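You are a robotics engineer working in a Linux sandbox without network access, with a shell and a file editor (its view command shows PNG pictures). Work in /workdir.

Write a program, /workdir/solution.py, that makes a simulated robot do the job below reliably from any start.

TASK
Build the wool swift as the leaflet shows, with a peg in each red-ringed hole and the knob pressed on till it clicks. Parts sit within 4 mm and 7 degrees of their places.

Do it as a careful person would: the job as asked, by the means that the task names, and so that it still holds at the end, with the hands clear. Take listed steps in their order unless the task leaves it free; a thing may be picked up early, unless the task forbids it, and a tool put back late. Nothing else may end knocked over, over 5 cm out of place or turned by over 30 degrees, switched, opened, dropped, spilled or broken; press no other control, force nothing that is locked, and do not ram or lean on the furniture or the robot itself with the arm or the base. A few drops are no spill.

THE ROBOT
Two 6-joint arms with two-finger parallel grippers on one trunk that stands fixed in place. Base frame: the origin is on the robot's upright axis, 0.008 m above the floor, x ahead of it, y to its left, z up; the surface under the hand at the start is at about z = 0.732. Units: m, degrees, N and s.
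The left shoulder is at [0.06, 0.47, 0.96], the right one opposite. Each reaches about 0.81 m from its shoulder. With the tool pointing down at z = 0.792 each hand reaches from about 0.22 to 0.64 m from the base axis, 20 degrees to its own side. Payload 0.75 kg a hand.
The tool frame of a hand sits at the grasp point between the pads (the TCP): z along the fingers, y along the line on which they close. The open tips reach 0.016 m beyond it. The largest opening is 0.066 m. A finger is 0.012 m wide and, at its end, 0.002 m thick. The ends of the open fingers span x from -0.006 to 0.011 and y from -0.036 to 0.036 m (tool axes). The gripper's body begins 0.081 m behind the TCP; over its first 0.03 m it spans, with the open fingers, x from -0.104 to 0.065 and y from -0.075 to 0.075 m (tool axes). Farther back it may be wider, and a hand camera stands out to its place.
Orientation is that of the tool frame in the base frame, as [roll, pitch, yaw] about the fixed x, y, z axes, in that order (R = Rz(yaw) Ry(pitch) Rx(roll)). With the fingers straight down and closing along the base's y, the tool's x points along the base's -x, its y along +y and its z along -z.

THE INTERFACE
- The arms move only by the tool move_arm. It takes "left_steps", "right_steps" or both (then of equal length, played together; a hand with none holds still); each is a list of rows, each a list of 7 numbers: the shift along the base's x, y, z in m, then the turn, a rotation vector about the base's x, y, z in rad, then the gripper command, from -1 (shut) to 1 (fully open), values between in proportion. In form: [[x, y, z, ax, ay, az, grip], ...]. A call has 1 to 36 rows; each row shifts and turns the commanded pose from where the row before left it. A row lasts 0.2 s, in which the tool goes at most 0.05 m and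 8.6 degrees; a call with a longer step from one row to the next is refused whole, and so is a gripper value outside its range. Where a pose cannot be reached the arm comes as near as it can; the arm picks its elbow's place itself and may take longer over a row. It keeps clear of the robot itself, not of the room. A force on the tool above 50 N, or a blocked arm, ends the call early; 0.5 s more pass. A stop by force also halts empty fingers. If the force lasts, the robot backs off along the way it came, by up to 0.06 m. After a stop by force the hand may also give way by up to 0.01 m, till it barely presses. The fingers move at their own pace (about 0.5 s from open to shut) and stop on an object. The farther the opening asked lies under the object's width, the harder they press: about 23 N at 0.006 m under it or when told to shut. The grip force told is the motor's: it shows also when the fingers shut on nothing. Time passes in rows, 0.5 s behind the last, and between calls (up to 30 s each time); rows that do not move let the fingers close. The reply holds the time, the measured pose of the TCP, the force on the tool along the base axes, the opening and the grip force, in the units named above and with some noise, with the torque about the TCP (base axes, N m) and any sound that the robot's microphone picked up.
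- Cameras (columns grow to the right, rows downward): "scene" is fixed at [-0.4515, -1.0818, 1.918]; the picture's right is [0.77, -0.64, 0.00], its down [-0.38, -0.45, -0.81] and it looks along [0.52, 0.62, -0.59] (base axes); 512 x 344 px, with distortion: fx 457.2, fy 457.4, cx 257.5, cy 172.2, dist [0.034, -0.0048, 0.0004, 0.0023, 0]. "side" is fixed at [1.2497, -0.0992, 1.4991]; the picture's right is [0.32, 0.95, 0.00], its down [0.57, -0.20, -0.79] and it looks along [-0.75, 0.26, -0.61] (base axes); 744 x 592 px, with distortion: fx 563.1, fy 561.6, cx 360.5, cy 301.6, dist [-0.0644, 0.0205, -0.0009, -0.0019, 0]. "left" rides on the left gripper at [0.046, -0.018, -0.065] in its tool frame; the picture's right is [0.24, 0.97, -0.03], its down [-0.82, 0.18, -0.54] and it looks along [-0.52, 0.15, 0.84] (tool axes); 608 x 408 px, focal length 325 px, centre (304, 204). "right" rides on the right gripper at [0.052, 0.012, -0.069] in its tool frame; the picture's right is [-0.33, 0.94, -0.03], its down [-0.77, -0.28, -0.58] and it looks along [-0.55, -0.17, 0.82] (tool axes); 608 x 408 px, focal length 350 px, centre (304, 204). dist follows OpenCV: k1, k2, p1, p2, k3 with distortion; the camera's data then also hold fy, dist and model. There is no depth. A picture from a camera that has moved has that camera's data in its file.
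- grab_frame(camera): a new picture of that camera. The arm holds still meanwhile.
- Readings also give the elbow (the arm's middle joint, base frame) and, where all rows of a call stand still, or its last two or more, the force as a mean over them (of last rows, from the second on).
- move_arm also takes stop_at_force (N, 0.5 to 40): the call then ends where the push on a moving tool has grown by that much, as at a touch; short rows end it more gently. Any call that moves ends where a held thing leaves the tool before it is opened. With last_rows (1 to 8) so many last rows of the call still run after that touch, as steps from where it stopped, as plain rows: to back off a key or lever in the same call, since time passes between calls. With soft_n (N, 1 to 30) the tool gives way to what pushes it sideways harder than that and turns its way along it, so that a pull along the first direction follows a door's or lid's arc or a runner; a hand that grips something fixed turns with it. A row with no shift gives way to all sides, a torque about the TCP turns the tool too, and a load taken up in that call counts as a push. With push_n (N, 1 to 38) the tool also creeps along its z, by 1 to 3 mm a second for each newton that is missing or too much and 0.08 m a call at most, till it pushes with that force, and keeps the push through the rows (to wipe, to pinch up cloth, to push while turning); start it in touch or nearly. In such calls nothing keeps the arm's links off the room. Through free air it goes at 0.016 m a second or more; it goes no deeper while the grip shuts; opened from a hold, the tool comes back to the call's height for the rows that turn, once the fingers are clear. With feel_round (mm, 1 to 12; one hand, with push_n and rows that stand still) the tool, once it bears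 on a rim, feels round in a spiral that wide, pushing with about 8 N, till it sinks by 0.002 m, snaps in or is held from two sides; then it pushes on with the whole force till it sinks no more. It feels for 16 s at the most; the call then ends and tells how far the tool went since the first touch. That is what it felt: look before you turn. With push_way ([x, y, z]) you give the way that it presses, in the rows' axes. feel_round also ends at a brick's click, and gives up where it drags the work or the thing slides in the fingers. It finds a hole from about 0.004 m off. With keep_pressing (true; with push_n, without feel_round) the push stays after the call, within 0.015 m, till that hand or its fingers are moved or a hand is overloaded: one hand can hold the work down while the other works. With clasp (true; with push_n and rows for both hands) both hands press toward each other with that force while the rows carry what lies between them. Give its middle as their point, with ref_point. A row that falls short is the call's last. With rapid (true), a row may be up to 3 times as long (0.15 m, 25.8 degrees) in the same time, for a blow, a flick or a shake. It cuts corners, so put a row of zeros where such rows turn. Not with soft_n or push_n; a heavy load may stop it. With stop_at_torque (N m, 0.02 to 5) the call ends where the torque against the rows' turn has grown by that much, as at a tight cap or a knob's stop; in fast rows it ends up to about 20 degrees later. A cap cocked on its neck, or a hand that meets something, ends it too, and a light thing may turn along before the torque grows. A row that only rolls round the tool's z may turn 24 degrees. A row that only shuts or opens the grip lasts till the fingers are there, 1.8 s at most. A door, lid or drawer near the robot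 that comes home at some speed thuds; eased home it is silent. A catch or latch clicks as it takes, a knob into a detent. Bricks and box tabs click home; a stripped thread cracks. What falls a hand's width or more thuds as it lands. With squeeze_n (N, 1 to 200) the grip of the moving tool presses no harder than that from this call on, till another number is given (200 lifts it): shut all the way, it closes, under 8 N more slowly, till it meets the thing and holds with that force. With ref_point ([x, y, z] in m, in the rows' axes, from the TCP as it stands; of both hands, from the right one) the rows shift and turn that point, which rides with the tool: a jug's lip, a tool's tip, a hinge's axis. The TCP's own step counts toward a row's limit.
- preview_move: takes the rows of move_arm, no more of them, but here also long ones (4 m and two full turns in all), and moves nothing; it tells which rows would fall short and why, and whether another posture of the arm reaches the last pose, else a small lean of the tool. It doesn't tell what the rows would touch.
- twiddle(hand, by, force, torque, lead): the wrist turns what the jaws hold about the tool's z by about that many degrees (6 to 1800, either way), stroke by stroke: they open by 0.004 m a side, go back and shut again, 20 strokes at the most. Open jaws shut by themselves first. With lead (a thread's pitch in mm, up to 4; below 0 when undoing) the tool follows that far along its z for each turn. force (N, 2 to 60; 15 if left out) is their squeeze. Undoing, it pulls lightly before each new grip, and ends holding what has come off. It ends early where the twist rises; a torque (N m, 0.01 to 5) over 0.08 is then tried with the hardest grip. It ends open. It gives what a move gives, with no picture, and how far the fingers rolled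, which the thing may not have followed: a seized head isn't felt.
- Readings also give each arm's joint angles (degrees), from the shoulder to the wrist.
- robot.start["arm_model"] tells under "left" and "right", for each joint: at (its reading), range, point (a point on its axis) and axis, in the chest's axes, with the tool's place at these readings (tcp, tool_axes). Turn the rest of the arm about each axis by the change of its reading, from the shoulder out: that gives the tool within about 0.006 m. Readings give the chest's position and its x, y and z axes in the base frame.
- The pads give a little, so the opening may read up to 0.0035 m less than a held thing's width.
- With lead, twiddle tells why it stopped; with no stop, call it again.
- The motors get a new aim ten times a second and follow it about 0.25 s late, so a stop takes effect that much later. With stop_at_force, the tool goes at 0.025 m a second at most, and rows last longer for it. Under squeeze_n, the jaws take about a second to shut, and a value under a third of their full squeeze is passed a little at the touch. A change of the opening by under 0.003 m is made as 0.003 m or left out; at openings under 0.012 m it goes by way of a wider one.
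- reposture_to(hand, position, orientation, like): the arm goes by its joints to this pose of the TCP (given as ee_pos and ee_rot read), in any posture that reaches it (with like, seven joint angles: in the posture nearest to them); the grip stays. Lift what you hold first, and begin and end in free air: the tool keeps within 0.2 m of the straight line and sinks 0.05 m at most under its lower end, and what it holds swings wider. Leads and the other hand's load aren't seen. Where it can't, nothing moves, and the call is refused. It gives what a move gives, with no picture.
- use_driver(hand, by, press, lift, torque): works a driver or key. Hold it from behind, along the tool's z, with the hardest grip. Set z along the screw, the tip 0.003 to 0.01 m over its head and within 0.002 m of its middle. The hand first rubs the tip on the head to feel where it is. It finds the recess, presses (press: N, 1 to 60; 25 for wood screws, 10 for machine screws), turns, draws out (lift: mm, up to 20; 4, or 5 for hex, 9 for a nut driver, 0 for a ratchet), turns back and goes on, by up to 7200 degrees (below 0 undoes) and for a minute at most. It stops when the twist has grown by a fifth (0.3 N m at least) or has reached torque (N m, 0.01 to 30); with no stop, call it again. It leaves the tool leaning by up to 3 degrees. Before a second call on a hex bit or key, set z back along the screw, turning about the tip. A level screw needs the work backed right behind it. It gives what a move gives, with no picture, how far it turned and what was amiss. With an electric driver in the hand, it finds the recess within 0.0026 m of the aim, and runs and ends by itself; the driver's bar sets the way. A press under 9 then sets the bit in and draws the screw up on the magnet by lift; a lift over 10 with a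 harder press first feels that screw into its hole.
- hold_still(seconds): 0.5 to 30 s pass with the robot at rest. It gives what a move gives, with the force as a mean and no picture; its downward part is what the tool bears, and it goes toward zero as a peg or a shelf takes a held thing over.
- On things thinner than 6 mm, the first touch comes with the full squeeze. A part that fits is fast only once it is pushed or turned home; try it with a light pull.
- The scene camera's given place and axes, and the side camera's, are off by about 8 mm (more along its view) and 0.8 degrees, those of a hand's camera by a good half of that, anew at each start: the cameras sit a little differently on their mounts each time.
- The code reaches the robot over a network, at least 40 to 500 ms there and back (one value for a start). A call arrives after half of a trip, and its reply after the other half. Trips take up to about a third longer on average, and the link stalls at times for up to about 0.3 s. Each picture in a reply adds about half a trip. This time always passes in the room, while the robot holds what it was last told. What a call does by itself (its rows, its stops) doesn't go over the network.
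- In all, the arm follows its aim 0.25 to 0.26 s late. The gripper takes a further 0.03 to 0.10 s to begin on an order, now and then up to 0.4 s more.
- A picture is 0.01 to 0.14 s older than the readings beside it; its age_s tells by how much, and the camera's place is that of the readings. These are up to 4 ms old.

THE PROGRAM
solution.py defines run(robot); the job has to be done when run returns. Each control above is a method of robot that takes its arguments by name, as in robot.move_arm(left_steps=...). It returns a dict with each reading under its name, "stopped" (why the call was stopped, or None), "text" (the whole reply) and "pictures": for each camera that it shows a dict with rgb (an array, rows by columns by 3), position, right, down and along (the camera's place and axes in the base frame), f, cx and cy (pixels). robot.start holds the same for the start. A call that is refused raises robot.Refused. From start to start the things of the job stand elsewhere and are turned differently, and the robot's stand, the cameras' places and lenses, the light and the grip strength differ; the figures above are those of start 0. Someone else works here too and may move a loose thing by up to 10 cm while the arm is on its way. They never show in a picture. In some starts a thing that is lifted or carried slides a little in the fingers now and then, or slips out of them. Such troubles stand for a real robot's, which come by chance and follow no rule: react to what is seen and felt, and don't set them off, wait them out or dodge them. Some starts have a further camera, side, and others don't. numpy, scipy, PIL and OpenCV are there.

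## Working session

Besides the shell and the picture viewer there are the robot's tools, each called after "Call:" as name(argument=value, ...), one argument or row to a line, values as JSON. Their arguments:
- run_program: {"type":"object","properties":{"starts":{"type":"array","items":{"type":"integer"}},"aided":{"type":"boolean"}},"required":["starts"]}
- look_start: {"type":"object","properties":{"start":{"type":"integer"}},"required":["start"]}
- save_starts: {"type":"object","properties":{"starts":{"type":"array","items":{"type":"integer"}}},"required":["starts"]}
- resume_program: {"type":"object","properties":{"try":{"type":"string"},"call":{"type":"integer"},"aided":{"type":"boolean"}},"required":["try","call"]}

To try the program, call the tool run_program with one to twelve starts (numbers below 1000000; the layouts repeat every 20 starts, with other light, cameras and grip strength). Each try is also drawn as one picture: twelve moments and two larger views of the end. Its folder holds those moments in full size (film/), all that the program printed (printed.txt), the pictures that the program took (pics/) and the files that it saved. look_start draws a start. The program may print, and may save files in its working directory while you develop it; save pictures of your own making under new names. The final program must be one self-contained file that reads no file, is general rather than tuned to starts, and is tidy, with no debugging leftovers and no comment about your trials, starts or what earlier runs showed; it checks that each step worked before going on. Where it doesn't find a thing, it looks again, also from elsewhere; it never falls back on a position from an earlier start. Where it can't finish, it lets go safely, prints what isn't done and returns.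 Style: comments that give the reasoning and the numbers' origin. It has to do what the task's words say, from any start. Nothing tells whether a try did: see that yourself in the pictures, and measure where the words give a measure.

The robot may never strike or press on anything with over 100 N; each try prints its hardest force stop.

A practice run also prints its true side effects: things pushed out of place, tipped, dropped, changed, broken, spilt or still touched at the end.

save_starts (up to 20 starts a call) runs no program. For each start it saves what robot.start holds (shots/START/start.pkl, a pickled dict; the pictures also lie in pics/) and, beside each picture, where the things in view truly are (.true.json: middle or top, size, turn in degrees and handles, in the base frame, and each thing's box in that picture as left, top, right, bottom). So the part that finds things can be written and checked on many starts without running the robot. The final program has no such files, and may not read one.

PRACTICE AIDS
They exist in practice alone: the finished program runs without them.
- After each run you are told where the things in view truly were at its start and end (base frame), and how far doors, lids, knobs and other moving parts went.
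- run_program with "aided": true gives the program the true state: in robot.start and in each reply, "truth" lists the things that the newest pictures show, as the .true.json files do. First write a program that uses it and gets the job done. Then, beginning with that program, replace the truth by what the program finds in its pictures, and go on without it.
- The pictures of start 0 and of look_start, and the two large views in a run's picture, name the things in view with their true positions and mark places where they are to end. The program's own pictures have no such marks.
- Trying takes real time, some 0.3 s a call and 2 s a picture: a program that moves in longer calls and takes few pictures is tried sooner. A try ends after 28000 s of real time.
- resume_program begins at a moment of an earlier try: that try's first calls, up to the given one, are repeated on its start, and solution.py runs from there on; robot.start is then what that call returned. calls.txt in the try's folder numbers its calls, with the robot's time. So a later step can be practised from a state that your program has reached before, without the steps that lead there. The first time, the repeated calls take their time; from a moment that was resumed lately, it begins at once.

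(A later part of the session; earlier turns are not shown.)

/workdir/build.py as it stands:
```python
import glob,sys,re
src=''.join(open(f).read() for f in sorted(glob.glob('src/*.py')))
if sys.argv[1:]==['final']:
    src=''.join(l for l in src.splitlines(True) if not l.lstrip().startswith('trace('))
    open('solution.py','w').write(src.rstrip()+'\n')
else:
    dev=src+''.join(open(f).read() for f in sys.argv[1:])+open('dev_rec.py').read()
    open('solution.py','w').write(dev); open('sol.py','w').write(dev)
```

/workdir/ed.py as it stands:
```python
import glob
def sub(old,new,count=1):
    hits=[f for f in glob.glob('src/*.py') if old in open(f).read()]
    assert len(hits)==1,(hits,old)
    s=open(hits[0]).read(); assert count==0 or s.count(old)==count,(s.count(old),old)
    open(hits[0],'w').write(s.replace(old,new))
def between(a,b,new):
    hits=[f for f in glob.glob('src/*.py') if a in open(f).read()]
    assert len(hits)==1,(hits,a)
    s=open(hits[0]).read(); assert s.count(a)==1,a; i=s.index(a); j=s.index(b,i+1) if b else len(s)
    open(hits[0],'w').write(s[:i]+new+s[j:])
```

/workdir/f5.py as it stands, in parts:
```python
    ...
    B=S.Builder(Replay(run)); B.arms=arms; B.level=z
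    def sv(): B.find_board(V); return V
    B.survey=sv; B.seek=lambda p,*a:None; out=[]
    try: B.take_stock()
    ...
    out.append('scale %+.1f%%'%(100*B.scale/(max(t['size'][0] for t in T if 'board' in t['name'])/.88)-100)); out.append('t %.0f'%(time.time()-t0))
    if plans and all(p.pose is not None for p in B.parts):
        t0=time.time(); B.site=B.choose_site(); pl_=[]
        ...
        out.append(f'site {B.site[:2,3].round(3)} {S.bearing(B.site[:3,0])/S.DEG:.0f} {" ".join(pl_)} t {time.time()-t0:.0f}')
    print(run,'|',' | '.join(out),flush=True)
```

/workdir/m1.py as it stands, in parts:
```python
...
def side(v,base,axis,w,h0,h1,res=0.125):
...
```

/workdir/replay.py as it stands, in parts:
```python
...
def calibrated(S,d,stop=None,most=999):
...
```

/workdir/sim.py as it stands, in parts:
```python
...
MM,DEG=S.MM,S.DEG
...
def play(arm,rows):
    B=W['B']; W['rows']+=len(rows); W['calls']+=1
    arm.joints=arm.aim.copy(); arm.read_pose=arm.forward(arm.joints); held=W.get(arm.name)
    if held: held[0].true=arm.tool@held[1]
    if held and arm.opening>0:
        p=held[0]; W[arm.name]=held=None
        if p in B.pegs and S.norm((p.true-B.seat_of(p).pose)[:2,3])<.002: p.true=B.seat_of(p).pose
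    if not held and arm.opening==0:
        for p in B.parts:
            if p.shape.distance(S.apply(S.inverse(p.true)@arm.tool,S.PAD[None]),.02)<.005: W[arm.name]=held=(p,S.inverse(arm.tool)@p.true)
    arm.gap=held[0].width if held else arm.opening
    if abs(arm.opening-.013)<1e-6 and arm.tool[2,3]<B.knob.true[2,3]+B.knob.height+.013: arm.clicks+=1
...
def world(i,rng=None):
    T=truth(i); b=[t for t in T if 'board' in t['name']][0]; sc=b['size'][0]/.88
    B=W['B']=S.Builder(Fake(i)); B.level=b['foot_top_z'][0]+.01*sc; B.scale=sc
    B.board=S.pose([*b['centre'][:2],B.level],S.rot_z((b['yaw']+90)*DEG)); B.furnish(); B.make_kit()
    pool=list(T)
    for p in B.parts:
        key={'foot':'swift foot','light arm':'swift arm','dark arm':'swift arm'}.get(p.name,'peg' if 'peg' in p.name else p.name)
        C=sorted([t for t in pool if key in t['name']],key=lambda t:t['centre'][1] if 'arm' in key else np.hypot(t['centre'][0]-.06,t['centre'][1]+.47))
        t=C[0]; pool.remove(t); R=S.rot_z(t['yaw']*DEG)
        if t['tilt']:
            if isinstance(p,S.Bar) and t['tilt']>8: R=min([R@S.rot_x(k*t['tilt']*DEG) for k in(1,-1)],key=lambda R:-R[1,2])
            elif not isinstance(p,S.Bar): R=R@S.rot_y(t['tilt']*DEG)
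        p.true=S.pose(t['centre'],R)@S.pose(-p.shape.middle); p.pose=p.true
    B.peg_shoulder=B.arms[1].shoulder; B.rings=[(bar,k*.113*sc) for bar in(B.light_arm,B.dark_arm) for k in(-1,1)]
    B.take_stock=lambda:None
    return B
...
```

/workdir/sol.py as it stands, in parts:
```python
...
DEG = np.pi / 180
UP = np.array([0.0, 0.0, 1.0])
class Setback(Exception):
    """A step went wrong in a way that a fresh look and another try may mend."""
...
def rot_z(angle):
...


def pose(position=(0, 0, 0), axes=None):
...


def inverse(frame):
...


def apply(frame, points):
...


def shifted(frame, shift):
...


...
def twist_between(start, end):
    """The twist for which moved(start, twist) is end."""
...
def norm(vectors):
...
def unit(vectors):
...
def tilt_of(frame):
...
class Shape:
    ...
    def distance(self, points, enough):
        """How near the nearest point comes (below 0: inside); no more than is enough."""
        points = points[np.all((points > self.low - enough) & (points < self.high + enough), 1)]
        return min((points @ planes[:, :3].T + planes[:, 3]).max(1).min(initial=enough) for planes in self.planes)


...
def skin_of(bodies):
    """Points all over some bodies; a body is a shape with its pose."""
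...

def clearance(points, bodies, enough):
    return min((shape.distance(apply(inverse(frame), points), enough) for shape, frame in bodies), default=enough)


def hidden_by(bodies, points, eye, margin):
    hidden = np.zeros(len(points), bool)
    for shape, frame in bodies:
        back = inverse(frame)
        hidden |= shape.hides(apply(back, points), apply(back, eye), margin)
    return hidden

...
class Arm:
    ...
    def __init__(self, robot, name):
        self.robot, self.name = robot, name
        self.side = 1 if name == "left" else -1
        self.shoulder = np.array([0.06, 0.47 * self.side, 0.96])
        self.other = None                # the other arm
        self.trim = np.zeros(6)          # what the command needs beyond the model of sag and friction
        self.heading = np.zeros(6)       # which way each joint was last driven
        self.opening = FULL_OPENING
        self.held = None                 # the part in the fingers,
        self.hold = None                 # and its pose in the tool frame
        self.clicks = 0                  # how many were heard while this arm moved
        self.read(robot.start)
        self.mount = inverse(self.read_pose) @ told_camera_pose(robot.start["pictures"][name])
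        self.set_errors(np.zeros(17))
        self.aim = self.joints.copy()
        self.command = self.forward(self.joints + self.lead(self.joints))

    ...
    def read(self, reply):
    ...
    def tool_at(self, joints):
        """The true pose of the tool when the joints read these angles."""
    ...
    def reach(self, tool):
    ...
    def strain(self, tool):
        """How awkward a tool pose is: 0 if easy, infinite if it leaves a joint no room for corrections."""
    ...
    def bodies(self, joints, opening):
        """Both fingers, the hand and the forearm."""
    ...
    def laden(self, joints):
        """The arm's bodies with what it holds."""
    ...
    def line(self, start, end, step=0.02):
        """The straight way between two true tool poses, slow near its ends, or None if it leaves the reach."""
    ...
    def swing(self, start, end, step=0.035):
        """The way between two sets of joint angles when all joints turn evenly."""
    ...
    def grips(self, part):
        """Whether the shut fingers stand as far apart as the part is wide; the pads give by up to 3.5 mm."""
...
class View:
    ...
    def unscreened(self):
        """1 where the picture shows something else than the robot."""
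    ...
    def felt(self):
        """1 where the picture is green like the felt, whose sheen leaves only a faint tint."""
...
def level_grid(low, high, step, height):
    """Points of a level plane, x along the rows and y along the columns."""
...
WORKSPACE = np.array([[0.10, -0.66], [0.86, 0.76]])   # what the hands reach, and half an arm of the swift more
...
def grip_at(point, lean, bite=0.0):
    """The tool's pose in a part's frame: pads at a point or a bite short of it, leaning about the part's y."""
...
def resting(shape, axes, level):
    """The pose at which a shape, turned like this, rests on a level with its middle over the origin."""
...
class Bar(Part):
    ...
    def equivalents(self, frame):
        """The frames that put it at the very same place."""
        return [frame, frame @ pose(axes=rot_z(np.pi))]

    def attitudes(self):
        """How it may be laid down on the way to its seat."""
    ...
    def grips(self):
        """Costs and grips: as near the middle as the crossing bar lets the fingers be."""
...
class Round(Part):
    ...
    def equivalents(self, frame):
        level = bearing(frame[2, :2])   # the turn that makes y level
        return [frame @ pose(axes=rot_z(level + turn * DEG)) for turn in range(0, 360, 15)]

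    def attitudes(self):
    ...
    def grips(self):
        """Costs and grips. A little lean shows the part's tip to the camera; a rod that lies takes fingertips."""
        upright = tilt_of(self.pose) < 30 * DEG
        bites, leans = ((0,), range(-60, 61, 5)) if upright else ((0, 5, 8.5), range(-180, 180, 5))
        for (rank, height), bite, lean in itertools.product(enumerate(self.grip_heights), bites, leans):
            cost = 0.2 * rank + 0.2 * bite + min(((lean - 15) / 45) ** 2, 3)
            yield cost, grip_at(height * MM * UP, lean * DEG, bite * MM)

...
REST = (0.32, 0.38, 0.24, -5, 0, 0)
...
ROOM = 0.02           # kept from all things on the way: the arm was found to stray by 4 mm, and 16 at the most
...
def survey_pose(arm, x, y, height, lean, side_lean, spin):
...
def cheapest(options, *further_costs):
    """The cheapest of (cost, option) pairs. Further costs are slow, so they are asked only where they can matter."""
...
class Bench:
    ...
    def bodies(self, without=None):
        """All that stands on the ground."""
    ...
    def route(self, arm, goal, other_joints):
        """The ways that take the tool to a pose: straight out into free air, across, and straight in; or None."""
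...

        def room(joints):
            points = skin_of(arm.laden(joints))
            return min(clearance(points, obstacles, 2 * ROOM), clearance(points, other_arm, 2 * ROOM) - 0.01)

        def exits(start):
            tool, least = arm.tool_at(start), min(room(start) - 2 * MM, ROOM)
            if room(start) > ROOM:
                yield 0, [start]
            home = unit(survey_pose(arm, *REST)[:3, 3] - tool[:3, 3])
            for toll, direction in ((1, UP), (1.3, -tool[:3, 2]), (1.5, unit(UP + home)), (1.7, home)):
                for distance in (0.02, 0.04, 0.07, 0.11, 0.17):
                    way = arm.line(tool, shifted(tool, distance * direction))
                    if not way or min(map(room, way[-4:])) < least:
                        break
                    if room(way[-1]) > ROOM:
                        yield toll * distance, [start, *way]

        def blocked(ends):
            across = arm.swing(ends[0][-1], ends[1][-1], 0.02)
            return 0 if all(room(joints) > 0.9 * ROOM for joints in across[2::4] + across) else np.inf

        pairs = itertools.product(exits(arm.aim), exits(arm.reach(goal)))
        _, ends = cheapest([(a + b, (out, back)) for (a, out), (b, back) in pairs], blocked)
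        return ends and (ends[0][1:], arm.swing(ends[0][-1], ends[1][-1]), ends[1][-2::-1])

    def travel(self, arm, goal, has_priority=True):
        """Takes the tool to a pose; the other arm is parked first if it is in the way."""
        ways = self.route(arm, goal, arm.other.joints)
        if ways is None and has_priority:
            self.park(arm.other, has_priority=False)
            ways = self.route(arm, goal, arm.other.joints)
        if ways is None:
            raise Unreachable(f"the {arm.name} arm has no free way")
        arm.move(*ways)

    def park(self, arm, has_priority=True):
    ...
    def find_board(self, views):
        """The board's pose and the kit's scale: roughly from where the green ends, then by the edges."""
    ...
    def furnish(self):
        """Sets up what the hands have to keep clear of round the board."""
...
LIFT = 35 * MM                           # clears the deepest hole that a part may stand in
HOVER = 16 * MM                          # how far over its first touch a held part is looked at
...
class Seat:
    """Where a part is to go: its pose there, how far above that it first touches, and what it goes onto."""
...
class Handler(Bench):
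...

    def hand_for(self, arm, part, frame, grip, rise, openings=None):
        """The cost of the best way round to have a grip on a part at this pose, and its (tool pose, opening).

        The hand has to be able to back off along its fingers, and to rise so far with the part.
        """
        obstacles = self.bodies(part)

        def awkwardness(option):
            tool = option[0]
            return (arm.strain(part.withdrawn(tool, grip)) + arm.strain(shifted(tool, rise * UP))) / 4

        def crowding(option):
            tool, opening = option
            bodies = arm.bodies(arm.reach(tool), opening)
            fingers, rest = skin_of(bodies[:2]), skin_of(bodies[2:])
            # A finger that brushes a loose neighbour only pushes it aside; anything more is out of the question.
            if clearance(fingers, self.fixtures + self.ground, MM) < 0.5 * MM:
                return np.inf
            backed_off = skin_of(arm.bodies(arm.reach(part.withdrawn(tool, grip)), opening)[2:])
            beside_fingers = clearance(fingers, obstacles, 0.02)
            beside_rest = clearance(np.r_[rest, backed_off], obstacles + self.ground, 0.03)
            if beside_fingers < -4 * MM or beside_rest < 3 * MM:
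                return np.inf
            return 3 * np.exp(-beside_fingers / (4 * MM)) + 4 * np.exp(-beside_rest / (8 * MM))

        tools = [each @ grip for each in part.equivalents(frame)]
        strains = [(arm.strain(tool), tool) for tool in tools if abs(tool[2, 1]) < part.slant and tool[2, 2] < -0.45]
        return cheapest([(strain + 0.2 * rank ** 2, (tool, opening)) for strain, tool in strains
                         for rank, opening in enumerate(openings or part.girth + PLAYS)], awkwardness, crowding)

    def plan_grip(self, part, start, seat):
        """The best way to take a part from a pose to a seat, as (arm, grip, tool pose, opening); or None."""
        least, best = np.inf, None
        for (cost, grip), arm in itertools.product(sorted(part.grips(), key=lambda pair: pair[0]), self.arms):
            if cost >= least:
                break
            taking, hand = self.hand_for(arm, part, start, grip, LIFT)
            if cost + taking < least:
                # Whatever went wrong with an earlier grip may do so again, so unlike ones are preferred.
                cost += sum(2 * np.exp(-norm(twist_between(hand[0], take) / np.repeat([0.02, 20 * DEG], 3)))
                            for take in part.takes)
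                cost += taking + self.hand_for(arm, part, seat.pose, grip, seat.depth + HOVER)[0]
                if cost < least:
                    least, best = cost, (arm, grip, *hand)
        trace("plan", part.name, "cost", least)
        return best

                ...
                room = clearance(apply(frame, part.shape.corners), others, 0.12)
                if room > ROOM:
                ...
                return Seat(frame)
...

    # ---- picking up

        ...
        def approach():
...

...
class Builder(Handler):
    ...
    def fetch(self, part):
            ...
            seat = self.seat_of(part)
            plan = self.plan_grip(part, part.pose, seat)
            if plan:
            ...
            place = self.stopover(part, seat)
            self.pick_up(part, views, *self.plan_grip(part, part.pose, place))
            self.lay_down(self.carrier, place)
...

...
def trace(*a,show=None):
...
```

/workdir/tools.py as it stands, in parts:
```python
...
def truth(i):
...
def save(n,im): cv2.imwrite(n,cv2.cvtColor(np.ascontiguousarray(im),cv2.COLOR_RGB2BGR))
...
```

```bash
cd /workdir && export OMP_NUM_THREADS=1; (python sim.py 18 2 11 16 > v/s1.txt 2>&1 &) ; python -m cProfile -o v/p.prof sim.py 9 && python -c "
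import pstats;pstats.Stats('v/p.prof').sort_stats('cumtime').print_stats(32)" | cut -c1-130 | tail -36; cat v/s1.txt
```

```text
9 [0.48 0.  ] 2.2l 1.4r 1.2l 0.5r 5.8r 1.7l 1.9l 1.0r 1.7r 1.0r 0.2r 0.3r 268 1964 116 t124 {} []

   ncalls  tottime  percall  cumtime  percall filename:lineno(function)
    379/1    0.004    0.000  125.221  125.221 {built-in method builtins.exec}
        1    0.000    0.000  125.221  125.221 sim.py:1(<module>)
        1    0.000    0.000  122.864  122.864 /workdir/sol.py:1983(build)
       11    0.000    0.000  106.482    9.680 /workdir/sol.py:1939(mount)
980788/73063    1.217    0.000   93.884    0.001 {built-in method builtins.min}
    83890    0.061    0.000   90.394    0.001 /workdir/sol.py:288(clearance)
   929425    0.953    0.000   90.107    0.000 /workdir/sol.py:289(<genexpr>)
       42    0.878    0.021   84.948    2.023 /workdir/sol.py:1251(look)
      189    0.030    0.000   81.420    0.431 /workdir/sol.py:1205(route)
3596/3489    0.107    0.000   77.338    0.022 /workdir/sol.py:1171(cheapest)
    33560    0.110    0.000   74.462    0.002 /workdir/sol.py:1209(room)
       11    0.001    0.000   71.686    6.517 /workdir/sol.py:1921(fetch)
   845667   20.700    0.000   69.809    0.000 /workdir/sol.py:154(distance)
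     7593    0.094    0.000   69.180    0.009 /workdir/sol.py:1213(exits)
      107    0.008    0.000   43.928    0.411 /workdir/sol.py:1282(cut_off)
       12    0.000    0.000   38.841    3.237 /workdir/sol.py:1366(locate)
       12    0.000    0.000   38.841    3.237 /workdir/sol.py:1359(recognise)
       24    0.017    0.001   38.839    1.618 /workdir/sol.py:1296(look_at)
       82    0.006    0.000   37.918    0.462 /workdir/sol.py:1234(travel)
       11    0.001    0.000   33.873    3.079 /workdir/sol.py:1873(insert)
  8377558   32.518    0.000   32.518    0.000 {method 'reduce' of 'numpy.ufunc' objects}
       12    0.007    0.001   29.776    2.481 /workdir/sol.py:1627(inspect_load)
  4168428   10.969    0.000   23.856    0.000 /workdir/sol.py:157(<genexpr>)
     3362    0.122    0.000   17.626    0.005 /workdir/sol.py:1494(hand_for)
       31    0.017    0.001   17.260    0.557 /workdir/sol.py:1524(plan_grip)
        2    0.006    0.003   16.382    8.191 /workdir/sol.py:1953(check_swift)
  1205095   15.727    0.000   15.895    0.000 /workdir/sol.py:67(apply)
     5246    0.070    0.000   14.820    0.003 /workdir/sol.py:1505(crowding)
      508    0.005    0.000   11.835    0.023 /workdir/sol.py:1226(blocked)
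      546    0.002    0.000   11.173    0.020 {built-in method builtins.all}


18 [0.42 0.  ] 0.7r 1.2l 0.4r 1.5r 0.6l 1.2l 5.4r 0.6r 0.5r 0.2r 0.2r 252 1849 110 t93 {} []
```

```bash
cd /workdir && export OMP_NUM_THREADS=1; grep knob v/sim_18.txt; python - <<'E'
from tools import *
print([t for t in truth(18) if 'knob' in t['name']])
E
python tr.py 013_start58 0 40 knob x | head -5; cat rec.py; cat v/s1.txt
```

```text
[0] seated? knob [  49.4 -440.4  -57.1] tilt 90.0 turn 2.0
[0] plan knob cost 5.468
[0] grip knob right at [-7.   0.  18.9] lean 55.0 play 26.0 take [ 3.6 57.8 60.3  0.9 96.8  1.4]
[0] seated? knob [-0.069  0.096  0.821] tilt 0.211 turn 60.02
[{'name': 'red knob', 'centre': [0.482, -0.44, 0.753], 'size': [0.029, 0.029, 0.024], 'yaw': 2.0, 'tilt': 90, 'foot_top_z': [0.733, 0.773]}]
2 left ('knob', [482, -463, 751], 180)
4 left ('knob', [482, -463, 751], 180)
6 left ('knob', [482, -463, 751], 180)
8 left ('knob', [482, -463, 751], 180)
10 left ('knob', [482, -463, 751], 180)
# recorded fits of a run as (name, views, pose), with real View objects
import pickle,glob,numpy as np
from replay import *
def recorded(S,run,want):
    d=glob.glob('runs/'+run)[0]; sh=pickle.load(open(d+'/show.pkl','rb')); sel=[(i,s) for i,s in enumerate(sh) if want(i,s)]
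    calls={c for _,s in sel for c,_ in s[1]}; R=Replay(run); arms={h:S.Arm(R,h) for h in('left','right')}; arms['left'].other=arms['right']; arms['right'].other=arms['left']; V={}
    import os
    if not os.path.exists(d+'/cal.pkl'): calibrated(S,run,most=28)
    z,cal=pickle.load(open(d+'/cal.pkl','rb'))
    for a,x in zip(arms.values(),cal): a.set_errors(x)
    for i,(n,k,r) in enumerate(R.log):
        if 'left_ee_pos' in r:
            for a in arms.values(): a.read(r)
        elif i in calls: R.i=i; V[i]=S.View(arms[k['camera']]); V[i].truth=r.get('truth'); V[i].call=i
    scale=float([l for l in open(d+'/trace.txt') if '] board' in l][-1].split(']')[2].split()[1]); R.log=None
    return [(i,s[0],[V[c] for c,_ in s[1]],s[4],scale) for i,s in sel]
18 [0.42 0.  ] 0.7r 1.2l 0.4r 1.5r 0.6l 1.2l 5.4r 0.6r 0.5r 0.2r 0.2r 252 1849 110 t93 {} []
```

```bash
cd /workdir && export OMP_NUM_THREADS=1; cat v/s1.txt; pkill -f sim.py; grep -v -e sink -e "move miss" v/sim_2.txt | tail -12 | cut -c1-150; python - <<'E'
from ed import *
sub('''def clearance(points, bodies, enough):
    return min((shape.distance(apply(inverse(frame), points), enough) for shape, frame in bodies), default=enough)
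''','''def clearance(points, bodies, enough):
    """How near the nearest point comes to any of the bodies; no more than is enough."""
    columns = np.ascontiguousarray(points.T)
    low, high = columns.min(1) - enough, columns.max(1) + enough
    for shape, frame in bodies:
        middle, half = apply(frame, shape.middle), abs(frame[:3, :3]) @ (shape.high - shape.middle)
        if (middle + half > low).all() and (middle - half < high).all():
            enough = shape.distance((frame[:3, :3].T @ (columns - frame[:3, 3:])).T, enough)
    return enough
''')
sub('''        return min((points @ planes[:, :3].T + planes[:, 3]).max(1).min(initial=enough) for planes in self.planes)
''','''        if len(points) == 0:
            return enough
        return min((planes[:, :3] @ points.T + planes[:, 3:]).max(0).min(initial=enough) for planes in self.planes)
''')
between('''        def room(joints):''','''    def travel(''','''        def room(joints):
            points = skin_of(arm.laden(joints))
            return min(clearance(points, obstacles, 2 * ROOM), clearance(points, other_arm, 2 * ROOM) - 0.01)

        def exits(start):
            tool, cramped = arm.tool_at(start), room(start)
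            if cramped > ROOM:
                yield 0, [start]
            home = unit(survey_pose(arm, *REST)[:3, 3] - tool[:3, 3])
            for toll, direction in ((1, UP), (1.3, -tool[:3, 2]), (1.5, unit(UP + home)), (1.7, home)):
                for distance in (0.02, 0.04, 0.07, 0.11, 0.17):
                    way = arm.line(tool, shifted(tool, distance * direction))
                    rooms = [room(joints) for joints in way[-4:]] if way else [-np.inf]
                    if min(rooms) < min(cramped - 2 * MM, ROOM):
                        break
                    if rooms[-1] > ROOM:
                        yield toll * distance, [start, *way]

        def blocked(ends):
            across = arm.swing(ends[0][-1], ends[1][-1], 0.02)
            return 0 if all(room(joints) > 0.9 * ROOM for joints in across[2::4] + across) else np.inf

        ends = [arm.aim], [arm.reach(goal)]
        if room(arm.aim) < ROOM or blocked(ends):
            pairs = itertools.product(exits(arm.aim), exits(arm.reach(goal)))
            _, ends = cheapest([(a + b, (out, back)) for (a, out), (b, back) in pairs], blocked)
        return ends and (ends[0][1:], arm.swing(ends[0][-1], ends[1][-1]), ends[1][-2::-1])

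''')
s=open('sim.py').read()
s=s.replace("t=C[0]; pool.remove(t);","t=C[0]; pool.remove(t)\n        if i==18 and p.name=='knob': t=dict(t,centre=[.482,-.463,B.table+p.height/2],tilt=180)\n       ")
open('sim.py','w').write(s)
E
python build.py;  (timeout 280 python sim.py 18 11 > v/s1.txt 2>&1 &) ; timeout 280 python sim.py 9 2; cat v/s1.txt
```

```text
18 [0.42 0.  ] 0.7r 1.2l 0.4r 1.5r 0.6l 1.2l 5.4r 0.6r 0.5r 0.2r 0.2r 252 1849 110 t93 {} []
[0] peg offset [-0. -0.  5.] tilt 0.258
[0] peg offset [-0.013 -0.017  0.038] tilt 0.416
[0] seated? peg 3 [0. 0. 0.] tilt 0.0 turn 0.0
[0] seated? peg 4 [ 274.7 -178.3  -45.1] tilt 0.0 turn 69.0
[0] plan peg 4 cost 0.23
[0] grip peg 4 right at [ 0.  0. 50.] lean 15.0 play 26.0 take [34.9 44.9 69.1  1.4 51.  -4.9]
[0] take miss [ 0.014  0.01  -0.019]
[0] gap 12.181 12.181
[0] put [ 72.4  37.7  73.4 -11.8  58.3  47.7]
[0] peg offset [-0. -0.  5.] tilt 0.261
[0] peg offset [-0.008 -0.02   0.039] tilt 0.419
[0] seated? peg 4 [0. 0. 0.] tilt 0.0 turn 0.0
9 [0.48 0.  ] 2.2l 1.4r 1.2l 0.5r 5.8r 1.7l 1.9l 1.0r 1.7r 1.0r 0.2r 0.3r 268 1964 116 t23 {} []
2 [0.36 0.04] 0.5l 1.1l 0.4r 1.6r 0.5l 1.8l 1.7r 1.1r 0.3r 0.2r 0.2r 252 1879 110 t28 {} []
```

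```bash
cd /workdir && export OMP_NUM_THREADS=1; cat v/s1.txt;  grep -v -e sink -e "move miss" v/sim_18.txt | grep -e knob -e SETB | uniq -c | tail -22 | cut -c1-150; timeout 560 python sim.py 1 3 4 5 6 7 8 10 12 13 14 15 16 17 19; cat v/s1.txt
```

```text
      1 [0] seated? knob [  61.7 -463.   -46.4] tilt 180.0 turn 2.0
     14 [0] plan knob cost inf
```

```bash
cd /workdir && export OMP_NUM_THREADS=1; grep -v -e sink -e "move miss" v/sim_1.txt | uniq -c | tail -12 | cut -c1-150; python - <<'E'
import sim, sol as S, numpy as np
S._OUT=open('/dev/null','w')
for i in (1,6,10,15):
    B=sim.world(i); print(i,B.scale,S.apply(S.inverse(B.board),B.bush.middle)*1000/B.scale,[ (S.apply(S.inverse(B.board),p.middle)*1000/B.scale).round() for p in B.pegs], S.clearance(S.skin_of([B.bush.body]),B.fixtures,.02))
E
```

```text
      1 [0] SETBACK no grip takes the bush to its seat
      1 [0] seated? bush [ 189.9 -185.9  -22.2] tilt 0.0 turn 86.0
    151 [0] plan bush cost inf
      1 [0] SETBACK no grip takes the bush to its seat
      1 [0] seated? bush [ 189.9 -185.9  -22.2] tilt 0.0 turn 86.0
    151 [0] plan bush cost inf
      1 [0] SETBACK no grip takes the bush to its seat
      1 [0] seated? bush [ 189.9 -185.9  -22.2] tilt 0.0 turn 86.0
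    151 [0] plan bush cost inf
      1 [0] SETBACK no grip takes the bush to its seat
      1 [0] seated? bush [ 189.9 -185.9  -22.2] tilt 0.0 turn 86.0
    107 [0] plan bush cost inf
1 0.9579545454545454 [  95.055 -245.155    8.79 ] [array([  43., -351.,   56.]), array([  43., -281.,   56.]), array([ 114., -381.,   55.]), array([ 123., -281.,   56.])] 0.0001855722462307252
6 0.9477272727272726 [  84.243 -221.522    7.938] [array([  44., -350.,   55.]), array([  44., -280.,   55.]), array([ 123., -351.,   55.]), array([ 125., -256.,   54.])] 0.02
10 0.9272727272727272 [  77.65  -220.698    8.333] [array([  43., -350.,   56.]), array([  44., -280.,   56.]), array([ 109., -379.,   55.]), array([ 123., -281.,   56.])] 0.02
15 0.9875 [  96.942 -210.459    8.228] [array([  48., -350.,   56.]), array([  47., -280.,   56.]), array([ 128., -348.,   56.]), array([ 127., -278.,   56.])] 0.02
```

```bash
cd /workdir && export OMP_NUM_THREADS=1; cat crops.py; python crops.py 013_start41 bush 6
```

```text
# crops.py RUN name [size_mm]: crops round a true thing in the survey views
import sol as S, numpy as np, sys
from replay import *
from tools import *
ims=[]
for run in sys.argv[1].split(','):
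    arms,V,z=calibrated(S,run,most=28); T=alltruth(V); t=[t for t in T if sys.argv[2] in t['name']][0]; c=np.array(t['centre']); n=0
    for v in sorted(V,key=lambda v:S.norm(v.eye-c)):
        if v.shows(c[None])[0] and n<int(sys.argv[3]):
            n+=1; r=int(.12*v.focal/((c-v.eye)@v.pose[:3,2])); u=v.project(c)
            ims.append(cv2.resize(cv2.getRectSubPix(v.rgb,(r,r),tuple(u))[::-1,::-1],(200,200),interpolation=cv2.INTER_CUBIC))
save('v/a.png',grid(ims,6))
```

View /workdir/v/a.png

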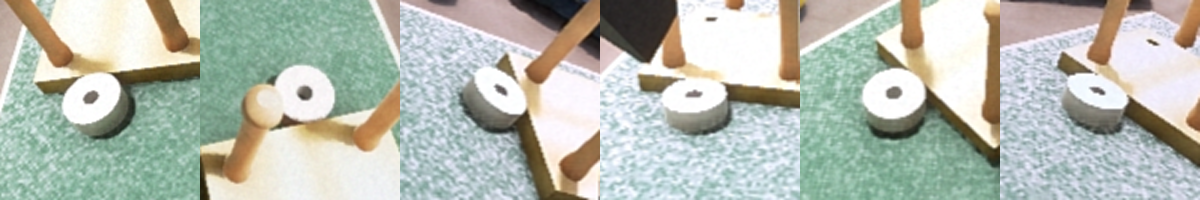

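```bash
cd /workdir && export OMP_NUM_THREADS=1; cat > g1.py <<'E'
import sim, sol as S, numpy as np, itertools
from sol import *
S._OUT=open('/dev/null','w')
B=sim.world(1); p=B.bush; arm=B.arms[1]; ob=B.bodies(p); out=[]
for h,bite,lean,turn in itertools.product((13.5,),(0,3,6),range(-60,61,5),range(0,360,5)):
    grip=grip_at(h*MM*UP,lean*DEG,bite*MM); tool=pose(p.pose[:3,3],B.board[:3,:3]@rot_z(turn*DEG))@grip
    st=arm.strain(tool)
    if not np.isfinite(st): continue
    for play in (12,7):
        b=arm.bodies(arm.reach(tool),p.girth+play*MM); f,r=skin_of(b[:2]),skin_of(b[2:])
        c=np.array([clearance(f,B.fixtures+B.ground,.02),clearance(f,ob,.02),clearance(r,ob+B.ground,.03)])/MM
        out.append((min(c[0],c[1]+2,c[2]-2),bite,lean,turn,play,round(st,2),c.round(1)))
for o in sorted(out,key=lambda o:-o[0])[:25]: print(*o[1:])
E
python g1.py; grep -e "grip bush" -e "found bush" runs/013_start41/trace.txt | head -3
```

```text
6 -40 130 7 0.73 [3.4 3.4 5.9]
6 50 310 7 0.96 [ 3.4  3.4 12.3]
6 45 310 7 0.82 [ 3.1  3.1 17.3]
6 -35 125 12 1.22 [2.8 2.8 4.6]
6 -35 125 7 1.22 [2.8 2.8 4.6]
6 -35 130 7 0.69 [2.8 2.8 4.6]
6 40 310 12 0.73 [ 2.6  2.6 13.6]
6 40 310 7 0.73 [ 2.6  2.6 13.6]
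6 40 315 7 0.38 [ 2.5  2.5 13.6]
6 -35 130 12 0.69 [2.2 2.2 4.6]
6 45 310 12 0.82 [ 2.2  2.2 17.3]
6 45 315 7 0.43 [ 2.1  2.1 15.4]
6 35 305 12 1.21 [ 2.1  2.1 15.9]
6 35 305 7 1.21 [ 2.1  2.1 15.9]
6 35 310 12 0.7 [ 2.1  2.1 13.2]
6 35 310 7 0.7 [ 2.1  2.1 13.2]
6 -35 135 7 0.37 [2.2 2.2 4. ]
6 -30 135 7 0.41 [2.2 1.3 4. ]
6 -30 130 12 0.7 [2.2 2.2 4. ]
6 -30 130 7 0.7 [2.2 2.2 4. ]
6 -30 125 12 1.17 [2.2 2.2 4. ]
6 -30 125 7 1.17 [2.2 2.2 4. ]
6 -40 130 12 0.73 [1.9 1.9 5.9]
6 -40 135 7 0.38 [1.8 1.8 5.9]
6 50 310 12 0.96 [ 1.7  1.7 12.3]
[58] found bush [ 0.598 -0.184  0.762] support 0.494 tilt 1.448
[205] grip bush right at [ 0.   0.  13.5] lean 45.0 play 14.0 take [ 42.1  59.9  59.1 -55.9  60.  102.6]
```

```bash
cd /workdir && export OMP_NUM_THREADS=1; python - <<'E'
from ed import *
between('''        """Costs and grips. A little lean''','''            cost = 0.2 * rank''','''        """Costs and grips. A little lean shows the part's tip to the camera; tight spots take the fingertips."""
        leans = range(-60, 61, 5) if tilt_of(self.pose) < 30 * DEG else range(-180, 180, 5)
        for (rank, height), bite, lean in itertools.product(enumerate(self.grip_heights), (0, 5.5, 8.5), leans):
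''')
between('''    def plan_grip(self''','''    # ---- picking up''','''    def plan_grip(self, part, seat):
        """The best way to take a part to a seat, as (arm, grip, tool pose, opening); or None."""
        least, best = np.inf, None
        for (cost, grip), arm in itertools.product(sorted(part.grips(), key=lambda pair: pair[0]), self.arms):
            if cost >= least:
                break
            taking, hand = self.hand_for(arm, part, part.pose, grip)
            if cost + taking < least:
                # Whatever went wrong with an earlier grip may do so again, so unlike ones are preferred.
                cost += sum(2 * np.exp(-norm(twist_between(hand[0], take) / np.repeat([0.02, 20 * DEG], 3)))
                            for take in part.takes)
                cost += taking + self.hand_for(arm, part, seat.pose, grip, seat.depth + HOVER)[0]
                if cost < least:
                    least, best = cost, (arm, grip, *hand)
        trace("plan", part.name, "cost", least)
        return best

    def holds_at(self, part, frame):
        """All the arms and grips that get at a part at this pose, with their costs."""
        options = [(cost + self.hand_for(arm, part, frame, grip)[0], (arm, grip))
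                   for cost, grip in part.grips() for arm in self.arms]
        return [option for option in options if option[0] < np.inf]

    def free_places(self, part):
        """Poses for a part on free felt, within easy reach of one hand or midway between both."""
        others = self.bodies(part)
        spots = [apply(self.board, [x, y, 0]) for x in np.linspace(-0.12, 0.12, 7) for y in np.linspace(-0.36, 0.36, 19)]
        rooms = np.array([clearance(spot[None] + 0.01 * UP, others, 0.15) for spot in spots])
        for handy in itertools.product((0.33, 0.45), (-0.33, -0.18, 0, 0.18, 0.33)):
            spot = spots[np.argmin(norm(np.array(spots)[:, :2] - handy) - 1.5 * rooms)]
            for turn, axes in itertools.product(range(0, 360, 30), part.attitudes()):
                frame = pose(spot, rot_z(turn * DEG)) @ resting(part.shape, axes, 0)
                if clearance(apply(frame, part.shape.skin), others, ROOM) >= ROOM:
                    yield frame

    def stopover(self, part, seat):
        """A free place on the felt where a part can be gripped anew, if no single grip takes it to its seat.

        The hand can turn a part by a quarter at a time, so one that is upside down is first laid on its side.
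        """
        def leg(holds, frame):
            return cheapest(holds, lambda hold: self.hand_for(hold[0], part, frame, hold[1])[0])[0]

        legs = [functools.partial(leg, self.holds_at(part, frame)) for frame in (part.pose, seat.pose)]
        _, frame = cheapest([(0, frame) for frame in self.free_places(part)], *legs)
        if frame is None:
            raise Setback(f"no grip takes the {part.name} to its seat")
        trace("stopover", part.name, frame[:3, 3], frame[:3, 2], _)
        return Seat(frame)

''')
sub('def hand_for(self, arm, part, frame, grip, rise, openings=None):','def hand_for(self, arm, part, frame, grip, rise=LIFT, openings=None):')
sub('plan = self.plan_grip(part, part.pose, seat)','plan = self.plan_grip(part, seat)')
sub('self.plan_grip(part, part.pose, place)','self.plan_grip(part, place)')
sub('''        tools = [each @ grip for each in part.equivalents(frame)]
        strains = [(arm.strain(tool), tool) for tool in tools if abs(tool[2, 1]) < part.slant and tool[2, 2] < -0.45]
''','''        tools = part.equivalents(frame) @ grip
        from_above = (abs(tools[:, 2, 1]) < part.slant) & (tools[:, 2, 2] < -0.45)
        strains = [(arm.strain(tool), tool) for tool in tools[from_above]]
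''')
sub('''        return [frame, frame @ pose(axes=rot_z(np.pi))]
''','''        return frame @ TURNS[::len(TURNS) // 2]
''')
sub('''        return [frame @ pose(axes=rot_z(level + turn * DEG)) for turn in range(0, 360, 15)]
''','''        return frame @ pose(axes=rot_z(level)) @ TURNS
''')
sub('''in the tool frame


def grip_at''','''in the tool frame
TURNS = np.array([pose(axes=rot_z(turn * DEG)) for turn in range(0, 360, 15)])


def grip_at''')
E
python build.py;  (timeout 280 python sim.py 18 11 > v/s1.txt 2>&1 &) ; timeout 280 python sim.py 1 3 4 5 6 7 8 10; cat v/s1.txt; grep -e knob v/sim_18.txt
```

```text
1 [0.4 0. ] 0.5r 2.0l 0.3r 5.8r 7.8r 8.3r 9.1r 0.6l 1.1l 0.7r 0.5r 0.5r 0.2r 0.2r 285 2158 122 t30 {'the fingers missed the bush': 3} []
3 [0.4  0.04] 1.6l 3.8l 0.5r 1.8r 0.5l 1.0l 1.1r 1.6r 0.5r 0.2r 0.2r 252 1877 110 t23 {} []
4 [ 0.42 -0.02] 1.5l 0.5r 1.0l 0.4r 1.5r 0.9l 1.1l 0.7r 0.6r 0.3r 0.2r 0.2r 268 1942 116 t22 {} []
5 [0.42 0.08] 0.5l 1.7l 0.6r 2.2r 0.5l 1.0l 1.0r 2.3r 2.1r 0.2r 0.2r 252 1922 110 t26 {} []
6 [ 0.39 -0.02] 0.9r 1.8l 0.4r 2.1r 0.6l 1.2l 0.8r 0.5r 0.2r 0.2r 0.2r 254 1884 110 t25 {'the right arm has no free way': 1} []
7 [0.42 0.02] 0.7l 2.4l 0.4r 1.4r 0.6l 1.0l 0.8r 0.8r 0.8r 0.2r 0.2r 255 1910 110 t23 {'the right arm has no free way': 1} []
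8 [ 0.45 -0.02] 0.5r 1.1l 0.4r 1.8r 0.8l 1.7l 1.0r 0.7r 0.6r 0.2r 0.2r 252 1853 110 t22 {} []
10 [0.38 0.1 ] 1.0l 1.0l 0.5r 3.6l 0.5l 0.9l 0.9r 2.6r 1.7r 0.2r 0.3r 252 1732 110 t27 {} []
18 [0.42 0.  ] 0.7r 1.2l 0.4r 1.5r 0.6l 1.2l 5.4r 3.5r 0.6r 0.5r 0.2r 0.2r 269 2006 116 t39 {} []
11 [0.42 0.08] 1.6l 1.7l 0.5l 4.9l 5.4r 0.5l 1.1l 0.8l 2.4r 1.4l 0.2r 0.2r 261 1827 114 t31 {'the fingers missed the bush': 1} []
[0] seated? knob [  61.7 -463.   -46.4] tilt 180.0 turn 2.0
[0] plan knob cost inf
[0] stopover knob [ 0.451 -0.367  0.763] [-0.5    0.866  0.   ] 9.151
[0] plan knob cost 5.497
[0] grip knob right at [0. 0. 9.] lean -130.0 play 26.0 take [ -19.3   47.3   92.9   48.8   71.6 -141. ]
[0] seated? knob [  30.6 -367.2  -46.4] tilt 90.025 turn 30.083
[0] plan knob cost 3.596
[0] grip knob right at [-4.2  0.  17.5] lean 50.0 play 26.0 take [ 36.7  35.1 110.1 -52.1  54.1 -44.4]
[0] seated? knob [0.032 0.027 0.801] tilt 0.43 turn 15.096
```

```bash
cd /workdir && export OMP_NUM_THREADS=1; sed -i 's/S.PAD\[None\]),.02)<.005/S.PAD[None]),.02)<.0095/' sim.py; grep -v -e sink -e "move miss" v/sim_6.txt | grep -B4 -A3 SETB | cut -c1-150;  grep -v -e sink -e "move miss" v/sim_7.txt | grep -B4 -A3 SETB | cut -c1-150; grep "grip bush" -A4 v/sim_11.txt v/sim_9.txt | grep -e grip -e put;  (timeout 280 python sim.py 12 13 14 > v/s1.txt 2>&1 &) ; timeout 280 python sim.py 15 16 17 19; cat v/s1.txt
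```

```text
[0] grip bush right at [-1.9  0.  18.7] lean 20.0 play 26.0 take [ 34.6  53.6  63.5 -20.9  69.1 112.1]
[0] take miss [ 0.01   0.004 -0.02 ]
[0] gap 36.014 36.014
[0] put [ 52.8  41.   83.7   4.2  35.4 -10.2]
[0] SETBACK the right arm has no free way
[0] put [ 52.8  41.   83.7   4.2  35.4 -10.2]
[0] seated? bush [-0.035  0.009 -0.291] tilt 0.381 turn 89.99
[0] seated? light arm [-297.5   40.8  -37.9] tilt 0.0 turn 87.992
[0] grip bush right at [ 0.   0.  13.5] lean 30.0 play 26.0 take [   3.2   29.1  117.2   55.9   33.4 -113.5]
[0] take miss [ 0.019  0.005 -0.04 ]
[0] gap 35.625 35.625
[0] put [ 60.5  50.1  68.1 -30.8  44.2  64.5]
[0] SETBACK the right arm has no free way
[0] put [ 60.5  50.1  68.1 -30.8  44.2  64.5]
[0] seated? bush [ 0.042 -0.023 -0.315] tilt 0.481 turn 14.962
[0] seated? light arm [284.1 -46.5 -37.3] tilt 0.0 turn 84.049
v/sim_11.txt:[0] grip bush left at [-5.5  0.  20. ] lean 40.0 play 26.0 take [47.3 65.4 43.9  2.1 30.7 -3.1]
v/sim_11.txt:[0] grip bush right at [ 0.   0.  13.5] lean 45.0 play 26.0 take [ 52.8  65.4  47.7 -50.   61.3  94.9]
v/sim_9.txt:[0] grip bush right at [ 0.   0.  13.5] lean 45.0 play 26.0 take [ 34.3  65.6  48.  -37.6  29.7  52.2]
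15 [ 0.47 -0.02] 0.5r 1.1l 0.5r 3.4r 1.2l 1.2l 1.1r 1.1r 0.5r 0.2r 0.2r 252 1788 110 t23 {} []
16 [ 0.42 -0.02] 0.5r 1.2l 0.4r 1.6r 0.7l 5.7l 0.9r 0.6r 0.4r 0.2r 0.2r 251 1895 110 t22 {} []
17 [0.4 0. ] 1.1l 1.0l 0.4r 1.5r 0.6l 2.9l 0.9r 0.7r 0.6r 0.2r 0.2r 252 1880 110 t24 {} []
19 [0.38 0.06] 0.5l 1.1l 0.5r 1.7r 0.5l 0.9l 1.1r 1.2r 0.9r 0.2r 0.2r 253 1902 110 t25 {} []
12 [0.4 0. ] 0.5r 1.1l 0.4r 1.6r 0.6l 1.2l 1.5r 0.5r 0.5r 0.2r 0.2r 252 1749 110 t24 {} []
13 [0.45 0.02] 1.2l 1.8l 0.5r 5.6l 0.6l 1.2l 8.5r 1.4r 1.5r 0.2r 0.3r 253 1836 110 t25 {} []
14 [0.42 0.02] 0.9l 1.1l 0.4r 2.0r 0.6l 1.2l 3.0r 1.0r 0.7r 0.2r 0.2r 252 1784 110 t24 {} []
```

```bash
cd /workdir && export OMP_NUM_THREADS=1; python - <<'E'
from ed import *
sub('''        """Takes the tool to a pose; the other arm is parked first if it is in the way."""
        ways = self.route(arm, goal, arm.other.joints)
        if ways is None and has_priority:
            self.park(arm.other, has_priority=False)
            ways = self.route(arm, goal, arm.other.joints)
''','''        """Takes the tool to a pose. If need be, the other arm is parked first, and then this one on its way."""
        ways = self.route(arm, goal, arm.other.joints)
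        for each in (arm.other, arm):
            if ways is None and has_priority:
                self.park(each, has_priority=False)
                ways = self.route(arm, goal, arm.other.joints)
''')
s=open('f5.py').read()
s=s.replace("B.find_board(V); return V","B.find_board(V); B.furnish(); return V").replace("B.seek=lambda p,*a:None","B.locate=lambda p,*a:[]")
s=s[:s.index("    if plans and")]+"    print(run,'|',' | '.join(out),flush=True)\n"
open('f5.py','w').write(s)
E
python build.py; (python f5.py 013_start4{1,2,3,4,6,7} > v/s1.txt 2>&1 &); python f5.py 013_start{48,49,50,51,56,58}; cat v/s1.txt
```

```text
013_start48 | Setback('the board is not to be seen') | scale -0.2% | t 3
013_start49 | scale -0.3% | t 50
013_start50 | MISSING knob [([0.578, -0.311, 0.75], 0)] | scale -0.0% | t 52
013_start51 | weak spindle ['0.338'] | scale -0.2% | t 55
013_start56 | weak spindle ['0.333'] | WRONG knob [ 0.499 -0.545  0.755] 10 ['0.408'] true [0.492, -0.54, 0.755] 0 | scale -0.0% | t 105
013_start58 | WRONG knob [ 0.477 -0.47   0.755] 2 ['0.389'] true [0.482, -0.463, 0.751] 180 | scale -0.2% | t 40
013_start41 | scale -0.3% | t 49
013_start42 | weak spindle ['0.255'] | scale -0.1% | t 67
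013_start43 | weak spindle ['0.324'] | scale -0.2% | t 48
013_start44 | weak spindle ['0.337'] | scale -0.4% | t 48
013_start46 | scale -0.1% | t 48
013_start47 | scale -0.2% | t 38
```

```bash
cd /workdir && export OMP_NUM_THREADS=1; cat v/f5_013_start48.txt; grep -h "board" v/f5_013_start*.txt | cut -c1-150; grep board runs/013_start48/trace.txt; grep -h knob v/f5_013_start50.txt; grep -h "found knob" v/f5_013*.txt;  python crops.py 013_start50,013_start56 knob 6
```

```text
[0] board [ 0.516 -0.116  0.754] -3.246 0.997 support 0.114 [ 0.314 -0.33   0.     0.     0.    -0.246  1.139]
[0] board [ 0.516 -0.116  0.754] -3.246 0.997 support 0.114 [ 0.  0.  0.  0.  0. -0. -0.]
[0] board [0.478 0.038 0.755] 6.768 0.955 support 0.449 [ 0.197  0.612  0.     0.     0.    -0.232  0.365]
[0] board [0.478 0.038 0.755] 6.768 0.955 support 0.453 [-0.     0.003  0.     0.     0.     0.001 -0.002]
[0] board [0.41  0.134 0.757] 0.453 0.959 support 0.555 [-0.306 -0.161  0.     0.     0.     0.453  0.619]
[0] board [0.41  0.134 0.757] 0.453 0.959 support 0.553 [-0.  0.  0.  0.  0.  0.  0.]
[0] board [0.484 0.031 0.744] -1.906 0.967 support 0.508 [-0.35   0.499  0.     0.     0.     0.094  0.459]
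[0] board [0.484 0.031 0.744] -1.906 0.967 support 0.509 [-0.  0.  0.  0.  0.  0.  0.]
[0] board [ 0.504 -0.06   0.757] -3.309 0.958 support 0.489 [ 0.228  0.522  0.     0.     0.    -0.309  0.556]
[0] board [ 0.504 -0.06   0.757] -3.309 0.958 support 0.489 [ 0.  0.  0.  0.  0. -0.  0.]
[0] board [ 0.475 -0.01   0.739] -4.019 0.947 support 0.368 [-0.334  0.256  0.     0.     0.    -0.019 -0.217]
[0] board [ 0.475 -0.01   0.739] -4.019 0.947 support 0.368 [-0.  0.  0.  0.  0. -0.  0.]
[0] board [0.442 0.008 0.75 ] 3.733 0.935 support 0.551 [ 0.029  0.249  0.     0.     0.    -0.267  0.386]
[0] board [0.442 0.008 0.75 ] 3.733 0.935 support 0.551 [-0.  0.  0.  0.  0. -0.  0.]
[0] board [ 0.516 -0.116  0.754] -3.246 0.997 support 0.114 [ 0.314 -0.33   0.     0.     0.    -0.246  1.139]
[0] board [ 0.516 -0.116  0.754] -3.246 0.997 support 0.114 [ 0.  0.  0.  0.  0. -0. -0.]
[0] board [0.549 0.032 0.747] -1.039 0.947 support 0.447 [ 0.299  0.071  0.     0.     0.    -0.039 -0.21 ]
[0] board [0.549 0.032 0.747] -1.04 0.947 support 0.447 [ 0. -0.  0.  0.  0. -0.  0.]
[0] board [0.442 0.131 0.747] 5.559 0.927 support 0.417 [-0.083 -0.072  0.     0.     0.    -0.441 -0.2  ]
[0] board [0.442 0.131 0.747] 5.559 0.927 support 0.417 [ 0.  0.  0.  0.  0. -0.  0.]
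[0] board [0.383 0.124 0.752] 3.339 0.923 support 0.493 [-0.114  0.35   0.     0.     0.     0.339  0.252]
[0] board [0.383 0.124 0.752] 3.339 0.923 support 0.494 [-0.  0.  0.  0.  0.  0.  0.]
[0] board [ 0.491 -0.103  0.751] -6.386 0.953 support 0.613 [-0.186  0.192  0.     0.     0.     0.614  0.208]
[0] board [ 0.491 -0.103  0.751] -6.386 0.953 support 0.613 [-0.  0.  0.  0.  0.  0.  0.]
[0] board [0.492 0.003 0.749] 4.33 0.965 support 0.516 [-0.197  0.303  0.     0.     0.     0.33  -0.33 ]
[0] board [0.492 0.003 0.749] 4.33 0.965 support 0.516 [-0.  0.  0.  0.  0.  0. -0.]
[58] board [ 0.519 -0.074  0.754] -3.235 0.997 support 0.462 [1.2 2.7 0.  0.  0.  0.8 4.1]
[58] board [ 0.519 -0.074  0.754] -3.234 0.997 support 0.463 [-0.     0.003  0.     0.     0.     0.    -0.   ]
[0]    candidate knob [ 0.58  -0.315  0.747] support 0.499 tilt 3.455 [250. 170. 177.] False
[0]    candidate knob [ 0.51  -0.193  0.747] support 0.201 tilt 11.139 [235. 223. 211.] False
[0]    candidate knob [ 0.58  -0.315  0.747] support 0.499 tilt 3.455 [250. 170. 177.] False
[0]    candidate knob [ 0.583 -0.315  0.738] support 0.504 tilt 3.349 [250. 171. 176.] False
[0]    candidate knob [0.42  0.428 0.738] support 0.165 tilt 0.867 [0. 0. 0.] False
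[0]    candidate knob [0.313 0.444 0.738] support 0.362 tilt 3.16 [0. 0. 0.] False
[0]    candidate knob [ 0.582 -0.315  0.738] support 0.504 tilt 3.465 [250. 170. 176.] False
[0]    candidate knob [ 0.588 -0.31   0.761] support 0.354 tilt 85.209 [242. 125. 131.] False
[0]    candidate knob [0.429 0.421 0.761] support 0.155 tilt 92.529 [217. 221. 194.] False
[0]    candidate knob [ 0.592 -0.313  0.752] support 0.461 tilt 80.927 [242. 124. 131.] False
[0]    candidate knob [0.245 0.509 0.752] support 0.198 tilt 91.996 [0. 0. 0.] False
[0] found knob [ 0.438 -0.314  0.767] support 0.504 tilt 1.795
[0] found knob [ 0.422 -0.099  0.769] support 0.59 tilt 1.953
[0] found knob [ 0.424 -0.123  0.757] support 0.564 tilt 2.08
[0] found knob [ 0.503 -0.253  0.769] support 0.52 tilt 2.361
[0] found knob [ 0.37  -0.436  0.742] support 0.404 tilt 3.187
[0] found knob [ 0.324 -0.132  0.762] support 0.693 tilt 1.543
[0] found knob [ 0.533 -0.327  0.759] support 0.447 tilt 0.492
[0] found knob [ 0.294 -0.04   0.764] support 0.689 tilt 1.013
[0] found knob [ 0.499 -0.545  0.755] support 0.408 tilt 9.913
[0] found knob [ 0.477 -0.47   0.755] support 0.389 tilt 1.543
```

View /workdir/v/a.png

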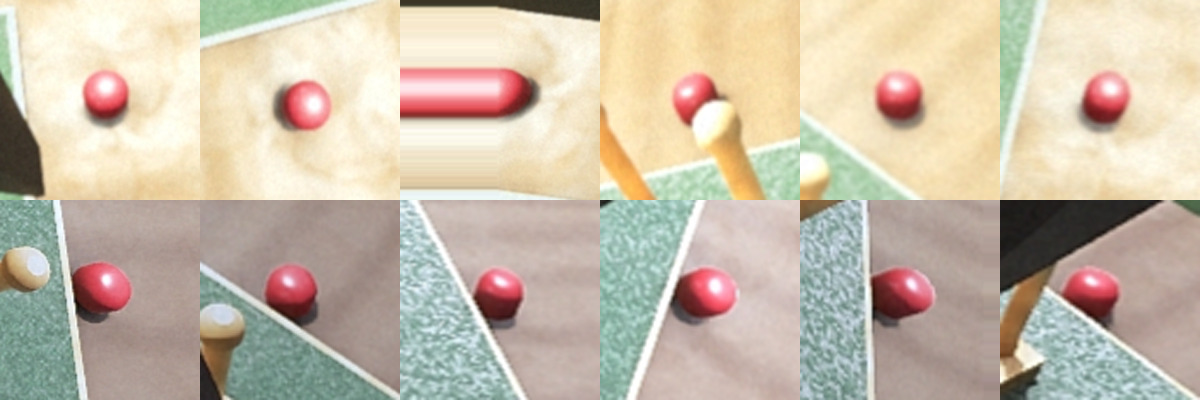

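```bash
cd /workdir && export OMP_NUM_THREADS=1; python - <<'E'
from sol import *
import sol as S
from replay import *
from tools import grid as G, save
ims=[]
for run in ('013_start48','013_start44','013_start46'):
    arms,V,z=calibrated(S,run,most=28); V=V[:28]
    grid=level_grid(*WORKSPACE,3*MM,z)
    green, seen = np.sum([[view.from_above(image, grid) * (norm(grid - view.eye) < 0.6) for image in (view.felt() * view.unscreened, view.unscreened)] for view in V], 0)
    rgb=np.sum([v.from_above(v.rgb.astype(np.float32)*v.unscreened[...,None],grid)*(norm(grid - v.eye) < 0.6)[...,None] for v in V],0)/(seen[...,None]+.01)
    ims+=[rgb[::-1,::-1].astype(np.uint8),np.repeat((255*green/(seen+1))[::-1,::-1,None],3,2).astype(np.uint8)]
save('v/a.png',G(ims,2))
E
```

```text
(no output)
```

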